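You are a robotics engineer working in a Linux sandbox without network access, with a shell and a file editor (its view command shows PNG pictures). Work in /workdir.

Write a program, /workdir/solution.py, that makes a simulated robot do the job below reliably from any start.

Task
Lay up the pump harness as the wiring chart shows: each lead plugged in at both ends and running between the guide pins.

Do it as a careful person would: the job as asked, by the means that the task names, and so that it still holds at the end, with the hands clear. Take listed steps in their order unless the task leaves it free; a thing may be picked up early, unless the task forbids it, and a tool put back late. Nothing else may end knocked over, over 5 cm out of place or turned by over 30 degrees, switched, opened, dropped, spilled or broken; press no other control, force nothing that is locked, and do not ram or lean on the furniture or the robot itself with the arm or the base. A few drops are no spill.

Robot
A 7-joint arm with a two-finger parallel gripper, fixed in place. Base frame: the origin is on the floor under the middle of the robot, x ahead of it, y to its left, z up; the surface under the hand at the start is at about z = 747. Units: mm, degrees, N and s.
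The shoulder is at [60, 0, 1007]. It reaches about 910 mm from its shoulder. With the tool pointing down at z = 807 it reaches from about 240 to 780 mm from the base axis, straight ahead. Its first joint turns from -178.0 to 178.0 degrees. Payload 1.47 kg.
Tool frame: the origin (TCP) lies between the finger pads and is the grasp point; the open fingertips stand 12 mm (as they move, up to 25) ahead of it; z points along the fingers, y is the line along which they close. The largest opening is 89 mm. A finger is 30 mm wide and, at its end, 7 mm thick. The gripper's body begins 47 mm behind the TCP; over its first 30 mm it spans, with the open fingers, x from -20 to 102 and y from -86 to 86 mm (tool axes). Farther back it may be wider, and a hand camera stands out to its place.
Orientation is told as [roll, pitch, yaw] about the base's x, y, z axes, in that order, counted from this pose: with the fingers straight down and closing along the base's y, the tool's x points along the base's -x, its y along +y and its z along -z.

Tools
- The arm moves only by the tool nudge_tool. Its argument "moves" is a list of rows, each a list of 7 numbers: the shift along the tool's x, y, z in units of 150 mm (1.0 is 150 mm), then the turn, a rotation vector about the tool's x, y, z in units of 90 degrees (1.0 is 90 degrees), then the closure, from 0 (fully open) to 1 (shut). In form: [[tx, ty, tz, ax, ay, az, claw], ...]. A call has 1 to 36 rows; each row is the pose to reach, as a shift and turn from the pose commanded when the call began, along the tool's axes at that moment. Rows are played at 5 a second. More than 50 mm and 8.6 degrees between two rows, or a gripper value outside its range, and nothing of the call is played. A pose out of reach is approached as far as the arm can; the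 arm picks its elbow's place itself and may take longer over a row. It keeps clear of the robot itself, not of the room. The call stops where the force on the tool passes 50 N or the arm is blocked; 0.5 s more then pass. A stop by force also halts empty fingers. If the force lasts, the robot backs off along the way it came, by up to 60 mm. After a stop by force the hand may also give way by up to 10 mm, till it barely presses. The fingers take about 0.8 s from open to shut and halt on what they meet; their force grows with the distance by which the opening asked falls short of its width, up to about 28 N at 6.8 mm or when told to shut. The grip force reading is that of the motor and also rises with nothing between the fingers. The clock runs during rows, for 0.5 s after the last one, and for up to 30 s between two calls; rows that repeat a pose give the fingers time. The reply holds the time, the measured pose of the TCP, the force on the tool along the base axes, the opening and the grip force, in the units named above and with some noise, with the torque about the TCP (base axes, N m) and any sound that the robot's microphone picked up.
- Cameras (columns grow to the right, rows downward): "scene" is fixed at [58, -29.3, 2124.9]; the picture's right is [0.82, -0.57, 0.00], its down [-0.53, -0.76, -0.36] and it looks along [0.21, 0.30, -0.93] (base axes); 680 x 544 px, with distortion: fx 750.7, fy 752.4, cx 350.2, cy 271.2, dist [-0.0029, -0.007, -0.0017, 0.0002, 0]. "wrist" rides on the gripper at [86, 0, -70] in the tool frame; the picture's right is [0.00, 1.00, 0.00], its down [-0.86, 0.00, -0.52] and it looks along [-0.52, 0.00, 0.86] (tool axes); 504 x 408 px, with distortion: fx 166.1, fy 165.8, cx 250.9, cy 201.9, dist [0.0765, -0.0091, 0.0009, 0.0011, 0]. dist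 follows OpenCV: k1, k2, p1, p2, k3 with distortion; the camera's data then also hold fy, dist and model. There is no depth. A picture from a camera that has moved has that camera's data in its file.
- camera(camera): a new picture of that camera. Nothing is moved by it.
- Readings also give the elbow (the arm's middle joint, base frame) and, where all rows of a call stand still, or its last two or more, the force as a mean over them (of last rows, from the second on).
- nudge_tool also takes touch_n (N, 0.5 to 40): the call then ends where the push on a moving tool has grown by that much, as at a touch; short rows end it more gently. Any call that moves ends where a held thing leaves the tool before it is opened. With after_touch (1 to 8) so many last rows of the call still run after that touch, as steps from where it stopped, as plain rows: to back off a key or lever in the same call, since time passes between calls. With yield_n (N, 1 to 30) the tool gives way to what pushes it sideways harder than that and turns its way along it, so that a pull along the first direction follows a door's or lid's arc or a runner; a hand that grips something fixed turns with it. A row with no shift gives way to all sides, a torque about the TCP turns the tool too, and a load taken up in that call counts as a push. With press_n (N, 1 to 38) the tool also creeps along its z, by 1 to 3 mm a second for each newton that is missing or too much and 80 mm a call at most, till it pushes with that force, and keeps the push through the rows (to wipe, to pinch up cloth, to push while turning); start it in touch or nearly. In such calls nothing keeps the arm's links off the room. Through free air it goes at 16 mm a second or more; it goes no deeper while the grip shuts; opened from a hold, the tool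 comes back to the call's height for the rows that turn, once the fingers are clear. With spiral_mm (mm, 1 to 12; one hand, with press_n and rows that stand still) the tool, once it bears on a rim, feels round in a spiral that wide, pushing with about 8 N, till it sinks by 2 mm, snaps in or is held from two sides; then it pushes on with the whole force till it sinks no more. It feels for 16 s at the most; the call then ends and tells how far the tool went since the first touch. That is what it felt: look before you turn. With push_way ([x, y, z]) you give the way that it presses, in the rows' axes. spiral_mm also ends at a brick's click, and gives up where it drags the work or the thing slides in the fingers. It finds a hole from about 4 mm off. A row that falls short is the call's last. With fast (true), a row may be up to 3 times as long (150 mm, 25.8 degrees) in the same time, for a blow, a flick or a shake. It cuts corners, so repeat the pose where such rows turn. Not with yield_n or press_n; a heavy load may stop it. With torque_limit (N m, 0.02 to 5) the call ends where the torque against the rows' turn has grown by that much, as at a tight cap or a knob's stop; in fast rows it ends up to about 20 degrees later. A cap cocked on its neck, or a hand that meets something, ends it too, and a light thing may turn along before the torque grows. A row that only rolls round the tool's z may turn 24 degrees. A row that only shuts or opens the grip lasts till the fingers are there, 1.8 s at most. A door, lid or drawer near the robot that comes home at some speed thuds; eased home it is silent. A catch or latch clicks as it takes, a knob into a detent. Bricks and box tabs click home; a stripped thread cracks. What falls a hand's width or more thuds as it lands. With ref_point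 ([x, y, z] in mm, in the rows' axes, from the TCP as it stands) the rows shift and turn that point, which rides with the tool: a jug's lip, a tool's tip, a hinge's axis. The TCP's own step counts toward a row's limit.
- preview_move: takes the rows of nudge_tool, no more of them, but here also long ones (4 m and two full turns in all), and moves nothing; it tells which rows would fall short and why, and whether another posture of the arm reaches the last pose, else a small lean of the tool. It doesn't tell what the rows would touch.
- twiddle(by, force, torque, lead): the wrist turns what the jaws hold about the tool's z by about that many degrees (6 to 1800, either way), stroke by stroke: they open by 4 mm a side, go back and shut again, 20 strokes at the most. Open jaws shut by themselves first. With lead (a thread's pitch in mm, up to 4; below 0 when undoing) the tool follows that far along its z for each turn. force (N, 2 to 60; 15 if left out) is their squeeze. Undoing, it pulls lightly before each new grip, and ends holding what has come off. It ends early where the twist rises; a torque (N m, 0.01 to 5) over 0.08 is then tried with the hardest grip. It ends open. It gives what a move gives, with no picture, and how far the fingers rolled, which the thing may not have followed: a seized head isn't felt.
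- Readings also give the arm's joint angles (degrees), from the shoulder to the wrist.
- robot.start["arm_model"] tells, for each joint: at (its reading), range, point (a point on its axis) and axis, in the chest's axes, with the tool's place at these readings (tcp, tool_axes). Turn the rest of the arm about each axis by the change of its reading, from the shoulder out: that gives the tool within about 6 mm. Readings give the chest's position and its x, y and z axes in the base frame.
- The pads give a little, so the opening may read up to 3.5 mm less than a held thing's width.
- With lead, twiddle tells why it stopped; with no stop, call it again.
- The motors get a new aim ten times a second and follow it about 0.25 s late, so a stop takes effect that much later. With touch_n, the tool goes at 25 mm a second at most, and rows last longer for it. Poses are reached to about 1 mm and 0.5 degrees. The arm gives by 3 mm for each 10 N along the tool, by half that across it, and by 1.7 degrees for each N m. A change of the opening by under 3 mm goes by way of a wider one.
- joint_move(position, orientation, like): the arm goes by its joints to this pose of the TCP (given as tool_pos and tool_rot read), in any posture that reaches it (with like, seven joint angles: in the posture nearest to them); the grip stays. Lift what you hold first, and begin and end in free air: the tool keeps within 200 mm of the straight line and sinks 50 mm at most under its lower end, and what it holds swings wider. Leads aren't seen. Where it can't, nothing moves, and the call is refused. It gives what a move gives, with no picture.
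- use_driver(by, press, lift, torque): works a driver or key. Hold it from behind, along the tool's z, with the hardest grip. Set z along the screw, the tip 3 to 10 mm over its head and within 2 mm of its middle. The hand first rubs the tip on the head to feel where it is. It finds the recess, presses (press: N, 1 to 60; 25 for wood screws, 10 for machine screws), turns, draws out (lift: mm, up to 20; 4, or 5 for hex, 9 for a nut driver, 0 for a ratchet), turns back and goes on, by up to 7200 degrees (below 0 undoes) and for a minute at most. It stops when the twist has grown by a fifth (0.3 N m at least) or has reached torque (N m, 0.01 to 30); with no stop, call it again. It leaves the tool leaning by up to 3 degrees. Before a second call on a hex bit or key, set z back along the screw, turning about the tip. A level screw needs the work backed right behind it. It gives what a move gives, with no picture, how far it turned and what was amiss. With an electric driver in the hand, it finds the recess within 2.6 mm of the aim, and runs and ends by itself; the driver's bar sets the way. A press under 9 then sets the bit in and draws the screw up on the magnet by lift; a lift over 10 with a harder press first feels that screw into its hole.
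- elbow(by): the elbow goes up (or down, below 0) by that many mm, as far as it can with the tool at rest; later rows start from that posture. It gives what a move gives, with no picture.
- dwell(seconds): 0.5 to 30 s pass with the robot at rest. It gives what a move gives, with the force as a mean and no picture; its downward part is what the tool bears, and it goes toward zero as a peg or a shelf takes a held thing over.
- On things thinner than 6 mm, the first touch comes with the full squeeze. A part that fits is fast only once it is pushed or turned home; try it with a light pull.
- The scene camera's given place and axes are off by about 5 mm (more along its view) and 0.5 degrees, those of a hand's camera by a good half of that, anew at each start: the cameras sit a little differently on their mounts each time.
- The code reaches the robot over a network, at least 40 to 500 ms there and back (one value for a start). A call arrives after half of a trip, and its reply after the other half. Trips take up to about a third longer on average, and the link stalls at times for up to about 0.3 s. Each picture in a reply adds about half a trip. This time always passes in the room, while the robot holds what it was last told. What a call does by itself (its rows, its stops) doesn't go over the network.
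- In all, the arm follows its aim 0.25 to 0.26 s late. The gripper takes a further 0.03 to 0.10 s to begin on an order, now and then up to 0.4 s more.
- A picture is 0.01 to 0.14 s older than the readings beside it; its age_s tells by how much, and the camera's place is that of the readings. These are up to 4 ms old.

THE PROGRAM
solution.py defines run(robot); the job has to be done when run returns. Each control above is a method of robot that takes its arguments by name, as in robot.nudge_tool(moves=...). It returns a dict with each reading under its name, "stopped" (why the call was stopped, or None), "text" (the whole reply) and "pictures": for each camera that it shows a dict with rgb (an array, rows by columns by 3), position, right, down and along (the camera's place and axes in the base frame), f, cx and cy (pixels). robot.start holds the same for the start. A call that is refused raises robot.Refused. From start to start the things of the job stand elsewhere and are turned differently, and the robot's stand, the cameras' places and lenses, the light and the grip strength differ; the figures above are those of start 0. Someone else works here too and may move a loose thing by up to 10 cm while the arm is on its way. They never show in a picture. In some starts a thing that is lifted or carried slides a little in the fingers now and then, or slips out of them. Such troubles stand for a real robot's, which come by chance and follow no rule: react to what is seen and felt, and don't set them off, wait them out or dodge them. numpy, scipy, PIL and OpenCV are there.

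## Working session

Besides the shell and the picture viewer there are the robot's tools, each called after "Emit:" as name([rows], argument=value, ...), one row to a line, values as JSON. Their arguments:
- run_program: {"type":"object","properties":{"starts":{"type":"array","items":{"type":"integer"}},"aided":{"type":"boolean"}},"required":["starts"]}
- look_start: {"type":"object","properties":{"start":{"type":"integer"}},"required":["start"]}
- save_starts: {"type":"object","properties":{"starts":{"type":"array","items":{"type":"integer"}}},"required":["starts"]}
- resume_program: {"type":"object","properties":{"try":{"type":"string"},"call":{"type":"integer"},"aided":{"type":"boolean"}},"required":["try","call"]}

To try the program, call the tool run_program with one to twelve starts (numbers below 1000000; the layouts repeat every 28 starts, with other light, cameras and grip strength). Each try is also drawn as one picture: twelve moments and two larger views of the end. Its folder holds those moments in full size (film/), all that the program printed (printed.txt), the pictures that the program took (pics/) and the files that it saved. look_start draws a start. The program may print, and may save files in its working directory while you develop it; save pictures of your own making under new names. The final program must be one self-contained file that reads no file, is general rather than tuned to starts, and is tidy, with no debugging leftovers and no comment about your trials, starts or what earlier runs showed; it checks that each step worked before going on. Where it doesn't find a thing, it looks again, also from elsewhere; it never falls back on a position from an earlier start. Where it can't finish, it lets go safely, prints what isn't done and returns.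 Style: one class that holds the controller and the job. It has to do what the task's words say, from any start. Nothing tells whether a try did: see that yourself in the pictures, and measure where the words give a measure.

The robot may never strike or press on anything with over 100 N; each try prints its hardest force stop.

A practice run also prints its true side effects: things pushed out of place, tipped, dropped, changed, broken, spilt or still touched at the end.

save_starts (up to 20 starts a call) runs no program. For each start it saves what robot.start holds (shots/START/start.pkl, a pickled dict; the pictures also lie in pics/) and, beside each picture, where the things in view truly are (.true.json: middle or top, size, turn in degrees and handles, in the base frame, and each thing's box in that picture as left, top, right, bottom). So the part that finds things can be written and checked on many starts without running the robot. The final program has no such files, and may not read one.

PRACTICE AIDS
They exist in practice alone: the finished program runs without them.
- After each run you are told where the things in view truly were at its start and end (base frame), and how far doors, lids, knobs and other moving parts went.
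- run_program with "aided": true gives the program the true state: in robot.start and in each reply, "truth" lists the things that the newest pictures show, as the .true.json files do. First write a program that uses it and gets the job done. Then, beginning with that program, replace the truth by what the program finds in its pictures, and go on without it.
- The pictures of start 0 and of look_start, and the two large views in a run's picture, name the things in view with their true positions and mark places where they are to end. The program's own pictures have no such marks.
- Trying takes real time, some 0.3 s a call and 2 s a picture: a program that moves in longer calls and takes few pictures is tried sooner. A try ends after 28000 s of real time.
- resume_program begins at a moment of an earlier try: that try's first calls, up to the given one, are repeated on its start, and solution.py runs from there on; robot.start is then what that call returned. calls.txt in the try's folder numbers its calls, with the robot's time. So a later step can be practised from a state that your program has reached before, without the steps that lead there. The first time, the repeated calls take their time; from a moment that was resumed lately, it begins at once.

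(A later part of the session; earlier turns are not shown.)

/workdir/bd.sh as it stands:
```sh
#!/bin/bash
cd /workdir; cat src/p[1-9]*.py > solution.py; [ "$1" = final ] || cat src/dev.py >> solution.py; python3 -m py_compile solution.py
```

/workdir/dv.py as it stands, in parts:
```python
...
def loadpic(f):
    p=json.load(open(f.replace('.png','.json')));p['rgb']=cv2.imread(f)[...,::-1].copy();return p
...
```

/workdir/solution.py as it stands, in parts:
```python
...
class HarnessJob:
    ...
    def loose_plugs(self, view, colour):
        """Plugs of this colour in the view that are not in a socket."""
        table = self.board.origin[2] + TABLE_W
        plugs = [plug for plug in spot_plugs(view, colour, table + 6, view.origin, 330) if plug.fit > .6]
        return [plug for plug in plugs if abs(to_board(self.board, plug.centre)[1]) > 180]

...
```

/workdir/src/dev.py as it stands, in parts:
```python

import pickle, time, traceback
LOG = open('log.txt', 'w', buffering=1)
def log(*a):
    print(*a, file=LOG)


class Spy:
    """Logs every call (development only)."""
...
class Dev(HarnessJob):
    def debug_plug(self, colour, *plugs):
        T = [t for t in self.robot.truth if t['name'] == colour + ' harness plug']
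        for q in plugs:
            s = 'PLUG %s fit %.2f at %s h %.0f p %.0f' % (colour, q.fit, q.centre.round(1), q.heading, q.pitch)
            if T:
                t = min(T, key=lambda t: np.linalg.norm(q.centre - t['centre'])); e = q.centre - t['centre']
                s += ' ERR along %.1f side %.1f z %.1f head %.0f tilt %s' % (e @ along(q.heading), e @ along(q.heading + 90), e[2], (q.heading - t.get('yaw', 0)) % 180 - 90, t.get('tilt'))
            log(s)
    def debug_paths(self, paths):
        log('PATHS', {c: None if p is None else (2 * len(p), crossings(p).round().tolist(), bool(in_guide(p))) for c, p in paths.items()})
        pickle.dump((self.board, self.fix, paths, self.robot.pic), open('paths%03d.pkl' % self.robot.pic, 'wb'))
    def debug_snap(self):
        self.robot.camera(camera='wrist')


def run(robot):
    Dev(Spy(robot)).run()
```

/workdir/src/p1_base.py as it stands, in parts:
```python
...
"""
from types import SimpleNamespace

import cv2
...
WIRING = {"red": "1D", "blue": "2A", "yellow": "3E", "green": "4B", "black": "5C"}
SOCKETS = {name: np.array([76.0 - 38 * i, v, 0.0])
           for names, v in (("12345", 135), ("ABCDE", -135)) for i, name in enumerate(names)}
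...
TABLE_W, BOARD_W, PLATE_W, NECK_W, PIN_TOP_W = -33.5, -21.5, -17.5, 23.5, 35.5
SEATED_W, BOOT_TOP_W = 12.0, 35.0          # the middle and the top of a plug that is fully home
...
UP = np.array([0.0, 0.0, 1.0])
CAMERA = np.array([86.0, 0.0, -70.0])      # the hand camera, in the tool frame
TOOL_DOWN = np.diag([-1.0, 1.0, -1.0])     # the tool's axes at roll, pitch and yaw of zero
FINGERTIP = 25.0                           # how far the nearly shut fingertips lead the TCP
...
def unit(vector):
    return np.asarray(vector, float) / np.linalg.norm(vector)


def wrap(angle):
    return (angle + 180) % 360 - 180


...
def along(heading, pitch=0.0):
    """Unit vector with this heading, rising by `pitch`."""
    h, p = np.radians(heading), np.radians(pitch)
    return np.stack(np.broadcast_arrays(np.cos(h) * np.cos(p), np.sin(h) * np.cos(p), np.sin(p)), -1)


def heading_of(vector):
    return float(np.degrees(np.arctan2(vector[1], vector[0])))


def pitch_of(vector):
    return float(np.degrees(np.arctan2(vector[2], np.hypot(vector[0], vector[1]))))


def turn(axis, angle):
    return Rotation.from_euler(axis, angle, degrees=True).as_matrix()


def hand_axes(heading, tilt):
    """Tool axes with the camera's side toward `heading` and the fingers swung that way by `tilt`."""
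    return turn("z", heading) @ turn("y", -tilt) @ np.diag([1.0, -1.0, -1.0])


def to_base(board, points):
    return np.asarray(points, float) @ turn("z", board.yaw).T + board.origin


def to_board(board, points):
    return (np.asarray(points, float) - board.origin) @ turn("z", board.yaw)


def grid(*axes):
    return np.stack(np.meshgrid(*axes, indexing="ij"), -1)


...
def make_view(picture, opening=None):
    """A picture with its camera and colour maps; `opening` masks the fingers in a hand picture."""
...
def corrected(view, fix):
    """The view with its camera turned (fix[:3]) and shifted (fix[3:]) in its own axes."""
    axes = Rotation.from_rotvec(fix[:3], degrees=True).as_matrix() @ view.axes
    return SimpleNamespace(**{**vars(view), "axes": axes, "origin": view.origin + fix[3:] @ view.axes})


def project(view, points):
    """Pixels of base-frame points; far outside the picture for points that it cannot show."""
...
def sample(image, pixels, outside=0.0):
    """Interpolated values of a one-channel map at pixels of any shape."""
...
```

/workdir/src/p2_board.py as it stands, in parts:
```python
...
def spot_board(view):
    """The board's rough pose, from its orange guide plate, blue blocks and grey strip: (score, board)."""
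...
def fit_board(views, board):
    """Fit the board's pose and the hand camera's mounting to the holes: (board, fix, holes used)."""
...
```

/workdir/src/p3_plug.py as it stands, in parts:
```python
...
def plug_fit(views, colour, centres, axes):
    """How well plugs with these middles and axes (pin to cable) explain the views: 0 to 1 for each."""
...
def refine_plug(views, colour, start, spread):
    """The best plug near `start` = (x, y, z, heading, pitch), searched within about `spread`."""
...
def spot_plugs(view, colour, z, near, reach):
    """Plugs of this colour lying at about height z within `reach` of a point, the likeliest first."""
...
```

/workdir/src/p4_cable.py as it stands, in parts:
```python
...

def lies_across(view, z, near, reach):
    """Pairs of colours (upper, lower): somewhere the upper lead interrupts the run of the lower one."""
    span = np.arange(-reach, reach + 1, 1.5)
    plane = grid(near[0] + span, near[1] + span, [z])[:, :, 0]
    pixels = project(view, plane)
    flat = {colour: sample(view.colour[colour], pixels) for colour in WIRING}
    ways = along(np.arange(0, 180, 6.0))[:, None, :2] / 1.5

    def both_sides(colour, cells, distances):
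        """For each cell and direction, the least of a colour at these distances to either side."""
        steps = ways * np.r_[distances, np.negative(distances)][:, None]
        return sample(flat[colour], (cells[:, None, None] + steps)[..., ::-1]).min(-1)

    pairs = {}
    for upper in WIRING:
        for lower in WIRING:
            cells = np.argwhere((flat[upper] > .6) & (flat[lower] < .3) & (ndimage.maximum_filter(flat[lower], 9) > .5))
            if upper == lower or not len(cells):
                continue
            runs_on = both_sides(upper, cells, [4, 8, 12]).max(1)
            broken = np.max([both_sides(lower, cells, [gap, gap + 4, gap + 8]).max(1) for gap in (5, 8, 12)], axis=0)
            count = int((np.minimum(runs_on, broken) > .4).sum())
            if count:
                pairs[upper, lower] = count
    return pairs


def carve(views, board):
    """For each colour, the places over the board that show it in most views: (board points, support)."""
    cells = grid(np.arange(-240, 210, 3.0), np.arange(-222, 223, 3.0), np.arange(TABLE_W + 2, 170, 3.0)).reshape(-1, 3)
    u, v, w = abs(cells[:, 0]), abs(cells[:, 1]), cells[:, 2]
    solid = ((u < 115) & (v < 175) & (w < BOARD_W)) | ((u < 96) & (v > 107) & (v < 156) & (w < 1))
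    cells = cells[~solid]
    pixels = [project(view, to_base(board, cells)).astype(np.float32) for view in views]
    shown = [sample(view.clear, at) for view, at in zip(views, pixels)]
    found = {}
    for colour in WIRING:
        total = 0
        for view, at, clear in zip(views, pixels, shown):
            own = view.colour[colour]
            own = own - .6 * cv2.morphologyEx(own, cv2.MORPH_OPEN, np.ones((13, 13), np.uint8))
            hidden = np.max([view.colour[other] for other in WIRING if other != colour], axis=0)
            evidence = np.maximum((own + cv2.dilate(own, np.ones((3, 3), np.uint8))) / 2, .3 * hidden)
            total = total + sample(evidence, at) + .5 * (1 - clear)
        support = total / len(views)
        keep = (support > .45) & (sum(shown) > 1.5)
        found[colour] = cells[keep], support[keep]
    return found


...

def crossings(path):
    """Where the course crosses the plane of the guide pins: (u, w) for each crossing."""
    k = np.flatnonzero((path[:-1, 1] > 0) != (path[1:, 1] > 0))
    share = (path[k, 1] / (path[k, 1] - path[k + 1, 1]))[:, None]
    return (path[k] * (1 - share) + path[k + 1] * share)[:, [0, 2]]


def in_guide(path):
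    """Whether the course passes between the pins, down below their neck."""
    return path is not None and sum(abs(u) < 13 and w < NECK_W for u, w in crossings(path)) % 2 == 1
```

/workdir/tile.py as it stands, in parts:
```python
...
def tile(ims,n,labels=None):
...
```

```bash
cd /workdir && cp -r src src_v1 && python3 - <<'E'
s=open('src/p1_base.py').read()
s=s.replace("from types import SimpleNamespace\n","from collections import Counter, namedtuple\nfrom types import SimpleNamespace\n")
old=s[s.index("def hand_axes"):s.index("def to_base")]
s=s.replace(old,"")
s=s.replace("def grid(*axes):",'''def ground(points):
    """The height of what is built or lies under these board points: table, board or socket row."""
    u, v = abs(points[..., 0]), abs(points[..., 1])
    return np.where((u < 96) & (v > 108) & (v < 155), 0.0, np.where((u < 116) & (v < 176), BOARD_W, TABLE_W))


def grid(*axes):''')
open('src/p1_base.py','w').write(s)

s=open('src/p3_plug.py').read()
s=s.rstrip('\n')+'''


def find_plugs(views, colour, board):
    """Loose plugs of this colour on which the views agree, the likeliest first."""
    table = board.origin[2] + TABLE_W
    found = []
    for view in views:
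        for seen in spot_plugs(view, colour, table + 6, view.origin, 330):
            rise = np.arange(0, 70, 2.0)
            ray = seen.centre - view.origin
            centres = seen.centre + np.outer(rise, ray / ray[2])
            fit = plug_fit(views, colour, centres, np.tile(along(seen.heading), (len(rise), 1))) - rise / 1000
            if fit.max() > .3:
                found.append(refine_plug(views, colour, [*centres[fit.argmax()], seen.heading, 0], [2, 2, 1, 6, 4]))
    plugs = []
    for plug in sorted(found, key=lambda plug: -plug.fit):
        place = to_board(board, plug.centre)
        upright = place[2] > -8 and min(np.hypot(*(place - socket)[:2]) for socket in SOCKETS.values()) < 16
        if (plug.fit > .45 and place[0] < 190 and place[2] > ground(place) and not upright
                and all(np.linalg.norm(plug.centre - other.centre) > 15 for other in plugs)):
            plugs.append(plug)
    return plugs


def crowding(views, colour, plug):
    """How much of other leads lies where the fingers would come down beside a plug."""
    s, t = grid(np.arange(-12, 23, 2.0), [-17.0, -14, -11, -8, 8, 11, 14, 17]).reshape(-1, 2).T
    points = plug.centre + np.outer(s, along(plug.heading)) + np.outer(t, along(plug.heading + 90)) - 4 * UP
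    return min(sum(sample(view.colour[other], project(view, points)).mean() for other in WIRING if other != colour)
               + 1 - sample(view.clear, project(view, points)).mean() for view in views)


'''
open('src/p3_plug.py','w').write(s)

s=open('src/p4_cable.py').read()
old=s[s.index("def carve"):s.index("def crossings")]
new='''def carve(views, board, middle):
    """For each colour, the places around v = `middle` that show it in most views: (board points, support)."""
    cells = grid(np.arange(-240, 210, 3.0), middle + np.arange(-222, 223, 3.0), np.arange(TABLE_W + 2, 150, 3.0))
    cells = cells[cells[..., 2] > ground(cells)]
    pixels = [project(view, to_base(board, cells)).astype(np.float32) for view in views]
    shown = [sample(view.clear, at) for view, at in zip(views, pixels)]
    found = {}
    for colour in WIRING:
        total = 0
        for view, at, clear in zip(views, pixels, shown):
            own = view.colour[colour]
            own = own - .6 * cv2.morphologyEx(own, cv2.MORPH_OPEN, np.ones((13, 13), np.uint8))
            hidden = np.max([shade for other, shade in view.colour.items() if other != colour], axis=0)
            evidence = np.maximum((own + cv2.dilate(own, np.ones((3, 3), np.uint8))) / 2, .3 * hidden)
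            total = total + sample(evidence, at) + .45 * (1 - clear)
        support = total / len(views)
        keep = (support > .46) & (sum(shown) > 1.5)
        found[colour] = cells[keep], support[keep]
    return found


def trace(cells, support, start, end=None):
    """A cable's course through the carved places, a point every 2 mm, from `start` to `end` or as far as it shows."""
    points, support = np.vstack([start, start if end is None else end, cells]), np.r_[.6, .6, support]
    tree = cKDTree(points)
    ends = [(k, j) for k in (0, 1) for j in tree.query_ball_point(points[k], 18) if j > 1]
    a, b = np.vstack([tree.query_pairs(6.5, output_type="ndarray"), np.reshape(ends, (-1, 2))]).astype(int).T
    cost = support ** -5.0
    weights = np.linalg.norm(points[a] - points[b], axis=1) * (cost[a] + cost[b]) / 2

    # Short stretches that are hidden are bridged, at a price.
    sure = np.flatnonzero(support > .68)
    sure = sure[np.unique(np.round(points[sure] / 6), axis=0, return_index=True)[1]]
    c, d = sure[cKDTree(points[sure]).query_pairs(36, output_type="ndarray")].T
    gaps = np.linalg.norm(points[c] - points[d], axis=1)
    c, d, gaps = c[gaps > 7], d[gaps > 7], gaps[gaps > 7]
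    graph = sparse.coo_matrix((np.r_[weights, 45 * gaps] + .01, (np.r_[a, c], np.r_[b, d])), shape=(len(points),) * 2)
    distance, before = dijkstra(graph.tocsr(), directed=False, indices=0, return_predecessors=True)
    last = 1
    if end is None:
        run = np.zeros(len(points))
        for k in np.argsort(distance)[1:np.isfinite(distance).sum()]:
            run[k] = run[before[k]] + np.linalg.norm(points[k] - points[before[k]])
        last = np.argmax(np.where(run < LEAD_LENGTH, 8 * run - distance, -np.inf))
    if last == 0 or not np.isfinite(distance[last]):
        return None
    chain = [last]
    while chain[-1] != 0:
        chain.append(before[chain[-1]])
    path = points[chain[::-1]]
    for k, near in enumerate(tree.query_ball_point(path[1:-1], 5.5)):
        path[k + 1] = np.average(points[near], axis=0, weights=support[near] ** 8)
    run = np.r_[0, np.cumsum(np.linalg.norm(np.diff(path, axis=0), axis=1))]
    if run[-1] < 60:
        return None
    path = np.stack([np.interp(np.arange(0, run[-1], 2), run, path[:, k]) for k in range(3)], -1)
    return ndimage.gaussian_filter1d(path, 2, axis=0, mode="nearest")


def hold_on(path, places, obstacles, price):
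    """The best of these places on a course to take the cable from above: (index, heading, pitch)."""
    footprint = grid([-15.0, 0, 15], [-16.0, 0, 16], [0.0]).reshape(-1, 3)
    choices = []
    for k in places:
        way = path[k + 7] - path[k - 7]
        heading, pitch = heading_of(way), pitch_of(way)
        own = path[abs(np.arange(len(path)) - k) > 20]
        offset = (np.vstack([obstacles, own]) - path[k]) @ turn("z", heading)
        crowd = ((abs(offset[:, 0]) < 19) & (abs(offset[:, 1]) < 18) & (offset[:, 2] > -11)).sum()
        step = max(ground(path[k] + footprint @ turn("z", heading).T).max() - path[k, 2], 0)
        choices.append((price(k, heading) + crowd + 3 * step + abs(pitch) / 10 + 28 - np.linalg.norm(way), k, heading, pitch))
    return min(choices)[1:]


'''
s=s.replace(old,new)
open('src/p4_cable.py','w').write(s)
s=open('src/p1_base.py').read()
s=s.replace("HUES =","LEAD_LENGTH = 450.0\nHUES =")
open('src/p1_base.py','w').write(s)
E
cat > src/p5_job.py <<'E'
# ---------------------------------------------------------------- hand poses

# The fingertips' place; the heading of the camera's side; the fingers' swing toward that side, and to the left.
Pose = namedtuple("Pose", "tip heading tilt roll", defaults=[0.0])

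SHOULDER = np.array([60.0, 0.0, 1007.0])
WRIST = 272.0              # from the wrist's centre to the fingertips
LEAN = 10.0                # a plug is held this far off square, to keep the wrist off the table later
JAWS = 26.0                # the opening with which the hand travels and looks
CRUISE_W = 150.0
PINS = grid([-13.0, 13], [0.0], np.arange(PLATE_W, PIN_TOP_W + 3, 2)).reshape(-1, 3)


def hand_axes(pose):
    return turn("z", pose.heading) @ turn("x", pose.roll) @ turn("y", -pose.tilt) @ np.diag([1.0, -1.0, -1.0])


def shifted(pose, shift):
    return pose._replace(tip=pose.tip + shift)


def at_height(pose, z):
    return pose._replace(tip=np.r_[pose.tip[:2], z])


def plug_grip(centre, heading, pitch):
    """The hand pose that holds a plug whose cable leaves it with this heading and pitch."""
    return Pose(centre + 5.5 * along(heading, pitch) - 2.4 * along(heading, pitch + 90), heading, pitch - LEAN)


def wrist_of(pose):
    return pose.tip - WRIST * hand_axes(pose)[:, 2] - SHOULDER


def within_reach(pose):
    """Whether the wrist lies comfortably between the arm's folded and stretched lengths."""
    wrist, fingers = wrist_of(pose), hand_axes(pose)[:, 2]
    axial = wrist @ fingers
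    return np.hypot(*wrist[:2]) > 175 and np.hypot(axial, np.linalg.norm(wrist - axial * fingers) - 76) < 634


def rolled_to_reach(pose):
    """The pose, with the hand leant sideways as far as it takes to reach it."""
    poses = (pose._replace(roll=sign * roll) for roll in range(0, 26, 2) for sign in (1, -1))
    return next(filter(within_reach, poses), pose)


def unwound(heading, place):
    """The heading within half a turn of straight outward, where the wrist's last joint has room."""
    outward = heading_of(place - SHOULDER)
    return outward + wrap(heading - outward)


def way_between(start, end, stride):
    """Steps (tcp, axes) from one pose to another, bowed outward where the wrist would pass near the shoulder."""
    radii = [np.hypot(*wrist_of(pose)[:2]) for pose in (start, end)]
    steps, effort = [], [0.0]
    for share in np.linspace(0, 1, 241):
        pose = Pose(*(a + share * (b - a) for a, b in zip(start, end)))
        outward = wrist_of(pose) * [1, 1, 0]
        least = min(230, radii[0] + share * (radii[1] - radii[0]))
        axes = hand_axes(pose)
        tcp = pose.tip + unit(outward) * max(least - np.linalg.norm(outward), 0) - FINGERTIP * axes[:, 2]
        if steps:
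            angle = np.linalg.norm(np.subtract(end[1:], start[1:])) / 240
            effort.append(effort[-1] + max(np.linalg.norm(tcp - steps[-1][0]) / stride, angle / 6))
        steps.append((tcp, axes))
    marks = np.linspace(0, effort[-1], int(effort[-1]) + 2)[1:-1]
    return [steps[k] for k in np.searchsorted(effort, marks)] + steps[-1:]


# ---------------------------------------------------------------- the job

class HarnessJob:
    """Controls the arm and lays up the harness.  A step that fails its check raises RuntimeError."""

    def __init__(self, robot):
        self.robot = robot
        self.claw = 0.0
        self.board = None
        self.fix = np.zeros(6)          # the measured error of the hand camera's mounting
        self.home = set()               # sockets into which a plug has snapped
        self.laid = set()               # leads last seen to run between the pins
        self.side = {}                  # the side of the board (+1 or -1 in v) where each lead was seen
        self.note(robot.start, adopt=True)

    # ------------------------------------------------------------ moving

    def note(self, reply, adopt):
        """Keep a reply; with `adopt`, further rows count from the measured pose."""
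        self.reply = reply
        if adopt:
            self.tcp = np.array(reply["tool_pos"], float)
            self.axes = turn("xyz", reply["tool_rot"]) @ TOOL_DOWN

    def pose(self):
        tip = self.tcp + FINGERTIP * self.axes[:, 2]
        heading, roll = unwound(heading_of(self.axes[:, 1]) + 90, tip), -pitch_of(self.axes[:, 1])
        ahead, _, up = self.axes[:, 2] @ turn("z", heading) @ turn("x", roll)
        return Pose(tip, heading, heading_of([-up, ahead]), roll)

    def play(self, steps, **options):
        """Run through (tcp, axes) steps; returns why the arm stopped, or None."""
        for first in range(0, len(steps), 36):
            part = steps[first:first + 36]
            rows = [[*(self.axes.T @ (tcp - self.tcp) / 150).tolist(),
                     *(Rotation.from_matrix(self.axes.T @ axes).as_rotvec(degrees=True) / 90).tolist(), self.claw]
                    for tcp, axes in part]
            reply = self.robot.nudge_tool(moves=rows, **options)
            self.tcp, self.axes = part[-1]
            astray = np.linalg.norm(self.tcp - reply["tool_pos"]) > 6
            short = "out of reach" in reply["text"]
            self.note(reply, adopt=bool(reply["stopped"]) or "press_n" in options or astray or short)
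            if reply["stopped"] or (short and astray):
                return reply["stopped"] or "out of reach"
        return None

    def steps_through(self, poses, stride):
        steps, last = [], self.pose()
        for pose in poses:
            pose = pose._replace(heading=unwound(pose.heading, pose.tip))
            steps += way_between(last, pose, stride)
            last = pose
        return steps

    def move(self, *poses, stride=36.0):
        """Go through these poses in free air."""
        steps = self.steps_through(poses, stride)
        stopped = self.play(steps + steps[-1:])
        if stopped:
            raise RuntimeError(f"the arm was stopped ({stopped})")

    def feel(self, *poses, limit=5.0, stride=5.0):
        """Go through these poses slowly, ending at a touch; returns how far short of the last one it ended."""
        self.note(self.reply, adopt=True)
        self.play(self.steps_through(poses, stride), touch_n=limit)
        return float(np.linalg.norm(self.pose().tip - poses[-1].tip))

    def raise_elbow(self):
        if abs(self.reply["joint angles"][2]) > 45:
            self.note(self.robot.elbow(by=300), adopt=True)

    def travel(self, pose, stride=36.0):
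        """Go to a pose by way of a height that clears the board and its leads."""
        self.raise_elbow()
        now = self.pose()
        height = max(self.board.origin[2] + CRUISE_W, min(now.tip[2], pose.tip[2]))
        self.move(*(at_height(p, height) for p in (now, pose) if p.tip[2] < height - 1), pose, stride=stride)

    def face(self, bearing, heading):
        """Bring the arm by its joints into its plain elbow-up posture, high over the table."""
        pose = Pose(SHOULDER * [1, 1, 0] + 330 * along(bearing) + 1085 * UP, heading, 0.0)
        axes = hand_axes(pose)
        try:
            self.note(self.robot.joint_move(
                position=(pose.tip - FINGERTIP * axes[:, 2]).tolist(),
                orientation=Rotation.from_matrix(axes @ TOOL_DOWN).as_euler("xyz", degrees=True).tolist(),
                like=[float(bearing), 0.0, 0.0, 100.0, 0.0, 70.0, float(bearing - heading)]), adopt=True)
        except self.robot.Refused:
            self.move(pose)

    def grip(self, opening):
        """Set the fingers; returns the opening that they reach."""
        claw = float(1 - opening / 89)
        if claw != self.claw:
            self.claw = claw
            self.play([(self.tcp, self.axes)] * 2)
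        return self.reply["opening"]

    def on_board(self, u, v, w, heading, tilt=0.0):
        return Pose(to_base(self.board, [u, v, w]), self.board.yaw + heading, tilt)

    def withdraw(self):
        """After a failed step: let go, draw the fingers out backward and rise clear."""
        self.note(self.reply, adopt=True)
        self.grip(max(self.reply["opening"], 18))
        now = self.pose()
        if now.tip[2] < self.board.origin[2] + CRUISE_W - 5:
            back = shifted(now, -35 * self.axes[:, 2])
            self.play(self.steps_through([back, at_height(back, self.board.origin[2] + CRUISE_W)], 15))
        self.grip(JAWS)
        self.face(heading_of(self.board.origin - SHOULDER), self.board.yaw)

    # ------------------------------------------------------------ looking

    def picture(self):
        picture = self.robot.camera(camera="wrist")["pictures"]["wrist"]
        return corrected(make_view(picture, self.reply["opening"]), self.fix)

    def look_from(self, u, v, w, heading, tilt):
        """A picture with the camera at this place over the board, or as near to it as the arm reaches."""
        pose = self.on_board(u, v, w, heading, tilt)
        pose = shifted(pose, hand_axes(pose) @ ([0, 0, FINGERTIP] - CAMERA))
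        outward = unit(wrist_of(pose) * [1, 1, 0])
        poses = (shifted(pose, sign * size * outward) for size in range(0, 300, 10) for sign in (1, -1))
        self.travel(next(filter(within_reach, poses), pose))
        return self.picture()

    def survey(self, middle=0.0):
        """Four pictures from above the corners of the stretch of bench around v = `middle`."""
        side = np.sign(to_board(self.board, self.tcp)[1] - middle) or 1
        return [self.look_from(u, middle + 95 * s, 245, 0, tilt)
                for u, s, tilt in ((-40, side, 24), (115, side, -6), (115, -side, -6), (-40, -side, 24))]

    def look_beside(self, side, reach=(230, 370)):
        """Pictures of the bench on one side of the board."""
        return [self.look_from(-35, side * v, 245, 0, 12) for v in reach]

    def find_board(self):
        """Find the board, then measure it and the hand camera's mounting from the socket holes."""
        pictures = self.robot.start["pictures"]
        views = [make_view(pictures["scene"]), make_view(pictures["wrist"], self.reply["opening"])]
        self.grip(JAWS)
        self.move(at_height(self.pose(), 1100))
        for bearing in (20, -25, 65, -70, 110, None):
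            score, board = max(map(spot_board, views), key=lambda found: found[0])
            if score > .33:
                break
            if bearing is None:
                raise RuntimeError("the board was not found")
            self.face(bearing, bearing)
            views = [self.picture(), make_view(self.robot.camera(camera="scene")["pictures"]["scene"])]
        self.board = board
        self.face(heading_of(board.origin - SHOULDER), board.yaw)
        for rise in (0, -15, 15):
            views = [self.look_from(-20, 0, 230, 0, 22)]
            score, board = spot_board(views[0])
            if score > .33:
                self.board = board
            for side in (1, -1):
                views.append(self.look_from(-30, 100 * side, 180 + rise, 0, 25))
                views.append(self.look_from(-35, 280 * side, 150 + rise, -75 * side, 70))
                views.append(self.look_from(0, 165 * side, 180 + rise, -90 * side, 31))
            board, fix, used = fit_board(views, self.board)
            if used >= 18:
                self.board, self.fix = board, fix
                return
        raise RuntimeError("the sockets could not be measured")

    def choose_lead(self, colours):
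        """The lead to do next: one that lies on top, has clear plugs and is near the board."""
        sides = {self.side[colour] for colour in colours} if self.side.keys() >= set(colours) else {1, -1}
        costs = {colour: 100.0 for colour in colours}
        for side in sorted(sides, key=lambda side: -side * to_board(self.board, self.tcp)[1]):
            views = self.look_beside(side)
            table = self.board.origin[2] + TABLE_W
            over = sum((lies_across(view, self.board, side) for view in views), Counter())
            for colour in colours:
                plugs = [plug for plug in find_plugs(views, colour, self.board) if plug.fit > .55][:2]
                if plugs:
                    offset = np.mean([to_board(self.board, plug.centre)[1] for plug in plugs])
                    cost = (abs(offset) / 300 + 2 - len(plugs) + sum(8 * crowding(views, colour, plug) for plug in plugs)
                            + sum(2 * (over[other, colour] > over[colour, other] + 2) for other in colours))
                    if cost < costs[colour]:
                        costs[colour], self.side[colour] = cost, 1 if offset > 0 else -1
            self.debug_log("OVER", over, costs)
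        return min(colours, key=costs.get)

    def seek_plugs(self, colour, count):
        """The lead's loose plugs, as many as `count`, and the pictures that show them."""
        side = self.side.get(colour, 1)
        best = [], None
        for where, reach in ((side, (230, 370)), (side, (60, 170)), (side, (430, 530)), (-side, (200, 370))):
            views = self.look_beside(where, reach)
            plugs = find_plugs(views, colour, self.board)[:count]
            self.debug_plug(colour, *plugs)
            if sum(plug.fit for plug in plugs) > sum(plug.fit for plug in best[0]):
                best = plugs, views
            if len(plugs) == count and plugs[-1].fit > .58:
                break
        return best

    def measure_plug(self, colour, plug):
        """Look closely from two places, ending right over the plug."""
        place = to_board(self.board, plug.centre)
        over_board = abs(place[0]) < 150 and abs(place[1]) < 195
        height = max(plug.centre[2] + 80, self.board.origin[2] + (90 if over_board else 0))
        above = rolled_to_reach(at_height(plug_grip(plug.centre, plug.heading, 0), height))
        side = along(plug.heading + 90) * np.sign(along(plug.heading + 90) @ (plug.centre - self.board.origin))
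        aside = shifted(above, 70 * side - 25 * along(plug.heading) + 10 * UP)
        if not within_reach(aside):
            aside = shifted(above, -70 * side + UP * (max(height, self.board.origin[2] + 90) - height))
        self.travel(aside)
        views = [self.picture()]
        self.move(above)
        views.append(self.picture())
        floor = self.board.origin[2] + ground(place)
        flat = refine_plug(views, colour, [*plug.centre[:2], floor + 6, plug.heading, 0], [3, 3, 0, 8, 0])
        free = refine_plug(views, colour, [*plug.centre, plug.heading, 0], [3, 3, 4, 8, 10])
        self.debug_plug(colour, flat, free)
        return free if free.fit > flat.fit + .06 else flat

    # ------------------------------------------------------------ plugging in

    def take(self, colour, plug):
        """Grip a loose plug across its body and lift it; returns False if it is no longer there."""
        plug = self.measure_plug(colour, plug)
        if plug.fit < .5:
            return False
        if abs(plug.pitch) > 35:
            raise RuntimeError(f"the {colour} plug does not lie flat")
        pose = rolled_to_reach(plug_grip(plug.centre, plug.heading, plug.pitch))
        self.grip(18)
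        self.move(shifted(pose, 45 * UP))
        if self.feel(pose) > 3.5:
            raise RuntimeError(f"the fingers met something beside the {colour} plug")
        if not 10.3 < self.grip(0) < 13.5:
            raise RuntimeError(f"the fingers did not close on the {colour} plug alone")
        self.move(shifted(pose, 100 * UP), stride=20)
        return True

    def socket_pose(self, name, lift):
        """The hand pose with the held plug `lift` above home; it is swung toward the robot as far as reach asks."""
        side = np.sign(SOCKETS[name][1])
        centre = to_base(self.board, SOCKETS[name] + UP * SEATED_W)
        poses = [plug_grip(centre, self.board.yaw - side * (90 - swing), 90) for swing in range(6, 42, 2)]
        return shifted(next(filter(within_reach, poses), poses[-1]), lift * UP)

    def carry(self, name, other):
        """Bring the held plug up beside its socket, lifting its cable over what stands on the board."""
        hover = self.socket_pose(name, 14.5)
        goal = shifted(hover, -35 * along(hover.heading) + 40 * UP)
        height = self.board.origin[2] + CRUISE_W
        if other in self.home:
            span = np.linalg.norm(SOCKETS[name] - SOCKETS[other])
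            height = max(height, self.board.origin[2] + SEATED_W + np.sqrt(370 ** 2 - span ** 2))
        now = self.pose()
        start = at_height(now, self.board.origin[2] + CRUISE_W)
        if other in self.home:
            inward = to_base(self.board, SOCKETS[other]) - now.tip
            start = shifted(start, unit(inward * [1, 1, 0]) * max(np.hypot(*inward[:2]) - 300, 0))
        self.raise_elbow()
        self.move(start, at_height(hover, height), at_height(goal, goal.tip[2] + 40), goal, stride=28)

    def push_home(self, name, spiral):
        """From beside the socket, set the plug on its hole and press it in; returns whether it snapped."""
        hover = self.socket_pose(name, 14.5)
        if self.feel(shifted(hover, -35 * along(hover.heading) + 2 * UP), shifted(hover, 2 * UP)) > 4:
            return False
        self.feel(hover)
        self.play([(self.tcp, self.axes)] * 3, press_n=20, spiral_mm=spiral, push_way=(-self.axes[2]).tolist())
        if "snap" not in self.reply["text"] and self.pose().tip[2] < hover.tip[2] - 8:
            self.feel(shifted(self.pose(), -7 * UP), limit=22, stride=1)
        return "snap" in self.reply["text"]

    def plug_in(self, name):
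        back = -along(self.socket_pose(name, 0).heading)
        for spiral in (5, 9):
            if not 10.3 < self.reply["opening"] < 13.5:
                raise RuntimeError("the plug slipped from the fingers")
            if self.push_home(name, spiral):
                self.home.add(name)
                self.grip(JAWS)
                self.move(shifted(self.pose(), 40 * back + 7 * UP))
                return
            self.debug_snap()
            self.move(shifted(self.pose(), 20 * UP), shifted(self.socket_pose(name, 40), 35 * back), stride=8)
        raise RuntimeError(f"the plug did not snap into socket {name}")

    def free_spot(self, views, colour):
        """A pose low over clear bench, within the lead's reach, at which to lay a plug down."""
        side = self.side.get(colour, 1)
        plane = grid(np.arange(-260, 121, 4.0), side * np.arange(120, 561, 4.0), [TABLE_W + 3])[:, :, 0]
        clutter = []
        for view in views:
            at = project(view, to_base(self.board, plane))
            busy = (sample(view.strength, at) > .3) | (sample(view.dark, at) > .4)
            clutter.append(np.where(sample(view.clear, at) > .9, busy, .5))
        room = 4 * ndimage.distance_transform_edt((np.mean(clutter, axis=0) < .45) & (ground(plane) < BOARD_W))
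        u, v = plane[..., 0], abs(plane[..., 1])
        merit = np.minimum(room, 55) - np.hypot(u + 60, v - 250) / 10 - 1000 * ((u < -110) | (u > 0) | (v < 225))
        spots = (self.on_board(*plane.reshape(-1, 3)[k], 0) for k in np.argsort(-merit.ravel()))
        return next(filter(within_reach, spots))

    def set_down(self, pose):
        """Lower what the fingers hold at this pose, let go and rise."""
        self.travel(shifted(pose, 45 * UP + 25 * -along(pose.heading)), stride=24)
        self.feel(shifted(pose, 12 * UP), pose, limit=4)
        self.grip(18)
        self.move(shifted(self.pose(), 70 * UP), stride=15)
        self.grip(JAWS)

    def take_cable(self, colour, place, heading, pitch):
        """Grip a cable at a place on its course, given in board coordinates; returns whether the hand is turned round."""
        turned = abs(wrap(self.board.yaw + heading - heading_of(to_base(self.board, place) - SHOULDER))) > 115
        pose = rolled_to_reach(self.on_board(*place[:2], max(place[2] - 5, ground(place)), heading + 180 * turned,
                                             float(np.clip(-pitch if turned else pitch, -20, 20))))
        self.travel(shifted(pose, 40 * UP))
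        self.grip(18)
        self.feel(pose, limit=3)
        if not 1 < self.grip(0) < 5.5:
            raise RuntimeError(f"the fingers did not close on the {colour} cable alone")
        return turned

    def tease_out(self, colour, plugs, views):
        """Move a plug that cannot be gripped to clear bench, by its cable."""
        spot = self.free_spot(views, colour)
        boots = [to_board(self.board, plug.centre + 23 * along(plug.heading, plug.pitch)) for plug in plugs]
        boots += [SOCKETS[name] + UP * BOOT_TOP_W for name in WIRING[colour] if name in self.home]
        if not boots:
            raise RuntimeError(f"the {colour} lead was not found")
        middle = float(np.clip(boots[0][1], -380, 380)) if plugs else 200.0 * self.side.get(colour, 1)
        found = carve(self.survey(middle), self.board, middle)
        path = trace(*found[colour], boots[0])
        if path is None:
            raise RuntimeError(f"the {colour} cable could not be followed")
        path = path if plugs else path[::-1]
        others = np.vstack([PINS] + [cells[support > .8][::3] for other, (cells, support) in found.items() if other != colour])
        k, heading, pitch = hold_on(path, range(11, min(len(path) - 8, 90)), others, lambda k, _: k / 8)
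        self.debug_log("TEASE", len(path), k, path[k], heading, pitch, to_board(self.board, spot.tip))
        turned = self.take_cable(colour, path[k], heading, pitch)
        self.move(shifted(self.pose(), 50 * UP), stride=15)
        self.set_down(shifted(spot, min(2 * k + 23, 110) * along(self.board.yaw))._replace(heading=self.board.yaw + 180 * turned))

    def connect(self, colour):
        """Plug in whichever ends of the lead are loose, the end nearer to the lead first."""
        number, letter = WIRING[colour]
        for name, other in ((number, letter), (letter, number))[::self.side.get(colour, 1)]:
            stuck = False
            for _ in range(6):
                if name in self.home:
                    break
                try:
                    plugs, views = self.seek_plugs(colour, 1 if other in self.home else 2)
                    if len(plugs) == 2:
                        # The left plug of the loop goes to the numbered row: that leaves the cable untwisted.
                        left = np.cross(UP, along(plugs[0].heading) + along(plugs[1].heading))
                        plugs.sort(key=lambda plug: plug.centre @ left, reverse=name == number)
                    if stuck or not plugs:
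                        stuck = False
                        self.tease_out(colour, plugs, views or self.look_beside(self.side.get(colour, 1)))
                        continue
                    stuck = True
                    taken = self.take(colour, plugs[0])
                    stuck = False
                    if taken:
                        self.carry(name, other)
                        try:
                            self.plug_in(name)
                        except RuntimeError as error:
                            if self.reply["opening"] < 8:
                                raise
                            print(f"{colour}: {error}")
                            self.set_down(self.free_spot(views, colour)._replace(tilt=-LEAN))
                except RuntimeError as error:
                    print(f"{colour}: {error}")
                    self.debug_snap()
                    self.withdraw()
            if name not in self.home:
                return

    # ------------------------------------------------------------ laying in

    def courses(self):
        """Trace every lead that is plugged in at both ends, in board coordinates, and note which are laid."""
        found = carve(self.survey(), self.board, 0)
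        paths = {colour: trace(*found[colour], *(SOCKETS[name] + UP * BOOT_TOP_W for name in names))
                 for colour, names in WIRING.items() if self.home >= set(names)}
        self.laid = {colour for colour, path in paths.items() if in_guide(path)}
        self.debug_paths(paths)
        return paths

    def lay_in(self, colour, paths):
        """Take the cable near its middle and lower it between the pins."""
        path = paths[colour]
        if path is None:
            raise RuntimeError(f"the {colour} cable could not be followed")
        others = np.vstack([PINS] + [p for other, p in paths.items() if other != colour and p is not None])
        k, heading, pitch = hold_on(path, range(int(.33 * len(path)), int(.67 * len(path))), others,
                                    lambda k, heading: abs(2 * k - len(path)) / 20 + abs(wrap(heading + 90)) / 40)
        self.debug_log("GRASP", colour, len(path), k, path[k].round(), round(heading), round(pitch))
        turned = self.take_cable(colour, path[k], heading, pitch)
        v = 26 if 2 * k < len(path) else -26
        now = self.pose()
        over = self.on_board(0, v, PIN_TOP_W + 15, 90 if turned else -90)
        height = max(over.tip[2], now.tip[2] + 8)
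        self.feel(at_height(now, height), at_height(over, height), over, limit=4, stride=10)
        self.feel(at_height(over, self.board.origin[2] - 10), limit=4)
        self.debug_snap()
        self.grip(14)
        self.move(shifted(self.pose(), 70 * UP), stride=12)
        self.grip(JAWS)

    def route(self, rounds):
        """Lay in leads, the latest first, until all that are plugged in are seen to run between the pins."""
        for remaining in range(rounds, -1, -1):
            try:
                paths = self.courses()
                astray = [colour for colour in paths if colour not in self.laid]
                if not astray or not remaining:
                    return
                self.lay_in(astray[remaining % len(astray)], paths)
            except RuntimeError as error:
                print(error)
                self.withdraw()

    # ------------------------------------------------------------ the whole job

    def run(self):
        try:
            self.find_board()
            self.debug_log(self.board, self.fix.round(2))
            waiting = list(WIRING)
            while waiting:
                colour = self.choose_lead(waiting) if len(waiting) > 1 else waiting[0]
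                waiting.remove(colour)
                self.debug_log("LEAD", colour)
                self.connect(colour)
                self.route(3)
            self.route(4)
            self.withdraw()
        except RuntimeError as error:
            print(error)
        print("home", "".join(sorted(self.home)), "laid", sorted(self.laid))


def run(robot):
    HarnessJob(robot).run()
E
python3 - <<'E'
s=open('/workdir/src/p5_job.py').read()
s=s.replace("            table = self.board.origin[2] + TABLE_W\n            over = sum","            over = sum")
open('/workdir/src/p5_job.py','w').write(s)
s=open('/workdir/src/p4_cable.py').read()
old=s[s.index("def lies_across"):s.index("    flat = {colour")]
new='''def lies_across(view, board, side):
    """Counts by pair of colours (upper, lower) of places beside the board where one lead interrupts another."""
    plane = grid(np.arange(-220, 190, 1.5), side * np.arange(180, 640, 1.5), [TABLE_W + 3])[:, :, 0]
    pixels = project(view, to_base(board, plane))
'''
s=s.replace(old,new).replace("    pairs = {}\n","    pairs = Counter()\n").replace('''            count = int((np.minimum(runs_on, broken) > .4).sum())
            if count:
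                pairs[upper, lower] = count
''','''            pairs[upper, lower] = int((np.minimum(runs_on, broken) > .4).sum())
''')
open('/workdir/src/p4_cable.py','w').write(s)
s=open('/workdir/src/dev.py').read()
s=s.replace("    def debug_snap(self):","    def debug_log(self, *a):\n        log(*a)\n    def debug_snap(self):")
s=s.replace("def run(robot):\n    Dev(Spy(robot)).run()","""import builtins
def print(*a):
    builtins.print(*a); log('!!', *a)

def run(robot):
    j = Dev(Spy(robot))
    try: j.run()
    except Exception as e:
        log(traceback.format_exc()); print('CRASH', repr(e))
""")
s=s.replace("PLUG %s fit %.2f at %s h %.0f p %.0f' % (colour, q.fit, q.centre.round(1), q.heading, q.pitch)","PLUG %s fit %.2f at %s h %.0f p %.0f' % (colour, q.fit, to_board(self.board, q.centre).round(), q.heading - self.board.yaw, q.pitch)")
s=s.replace("import pickle, time, traceback\n","import pickle, time, traceback\nnp.set_printoptions(suppress=True)\n")
open('/workdir/src/dev.py','w').write(s)
E
./bd.sh; cat > t10.py <<'E'
from dv import *
np.set_printoptions(suppress=True)
for d in sorted(glob.glob('runs/017_*'))+['runs/016_start18','runs/016_start9','runs/016_start0']:
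    board,fix,pic,T0,T1=pickle.load(open(d+'/board.pkl','rb'))
    fs=sorted(glob.glob(d+'/pics/*wrist.png'))[-4:]
    V=[corrected(make_view(loadpic(f),26),fix) for f in fs]
    t=time.time();s=d[9:]
    for side,W in((-1,V[:2]),(1,V[2:])):
        s+=' | %s '%dict(sum((lies_across(v,board,side) for v in W),Counter()))
        for c in WIRING:
            P=find_plugs(W,c,board)
            if P: s+=' '+c+':'+','.join('%.2f/%.2f%s'%(p.fit,crowding(W,c,p),'' if not T1 or min(np.linalg.norm(p.centre-x['centre']) for x in T1 if x['name']==c+' harness plug')<5 else '!%s'%to_board(board,p.centre).round()) for p in P)
    print(s,round(time.time()-t))
E
python3 t10.py
```

```text
start1 | {}  blue:0.97/0.00,0.96/0.00 yellow:0.97/0.00,0.96/0.00 | {}  blue:0.91/0.00,0.90/0.00 yellow:0.97/0.00![-169. -320.  -21.],0.95/0.00![-169. -276.  -19.] black:0.94/0.00 3
start10 | {}  blue:0.93/0.00,0.93/0.00 yellow:0.94/0.00,0.92/0.00 | {}  blue:0.70/0.00,0.68/0.00 yellow:0.84/0.02,0.81/0.03 black:0.78/0.00,0.76/0.00 4
start14 | {}  blue:0.85/0.00,0.61/0.00 yellow:0.95/0.00,0.91/0.00 | {}  red:0.96/0.01,0.94/0.02 green:0.91/0.00,0.91/0.00 black:0.74/0.00,0.67/0.00 3
start16 | {}  blue:0.89/0.00,0.88/0.00 yellow:0.94/0.00,0.93/0.00 black:0.46/0.00![-179.   95.  -27.] | {}  blue:0.96/0.03,0.95/0.01 yellow:0.98/0.04,0.98/0.04 black:0.84/0.00,0.83/0.00 4
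start17 | {}  blue:0.88/0.00,0.88/0.00 yellow:0.90/0.00,0.89/0.00 | {}  red:0.92/0.06,0.90/0.00 green:0.91/0.00,0.88/0.00 black:0.61/0.00,0.55/0.00 3
start19 | {}  blue:0.95/0.00,0.94/0.00 yellow:0.96/0.00,0.95/0.00 black:0.62/0.00 | {}  blue:0.88/0.00,0.86/0.00 yellow:0.98/0.02 black:0.81/0.00,0.78/0.00 4
start20 | {}  blue:0.91/0.00,0.90/0.00 yellow:0.92/0.00,0.90/0.00 | {}  red:0.91/0.03,0.86/0.14 blue:0.96/0.02 green:0.79/0.01 black:0.52/0.00,0.49/0.00![-170.  104.  -33.] 4
start6 | {}  blue:0.78/0.00,0.76/0.00 yellow:0.84/0.00,0.84/0.00 | {}  blue:0.75/0.00,0.73/0.00 yellow:0.77/0.00,0.76/0.00 3
start18 | {('blue', 'yellow'): 18}  blue:0.91/0.02,0.89/0.18 yellow:0.96/0.00,0.95/0.00 | {('red', 'black'): 52}  red:0.98/0.06,0.66/0.08 blue:0.98/0.04,0.91/0.18 yellow:0.99/0.03,0.98/0.01 black:0.94/0.00,0.86/0.09 4
start9 | {}  blue:0.98/0.00,0.97/0.00 yellow:0.95/0.00,0.94/0.00 | {}  red:0.97/0.09,0.96/0.00 green:0.97/0.00,0.94/0.02 black:0.87/0.00,0.85/0.00 3
start0 | {('yellow', 'blue'): 15}  blue:0.90/0.00,0.90/0.00 yellow:0.97/0.00,0.96/0.00 | {('red', 'green'): 16}  red:0.91/0.10,0.86/0.00 blue:0.97/0.06,0.96/0.06 green:0.98/0.06,0.98/0.04 black:0.87/0.00,0.77/0.00 4
```

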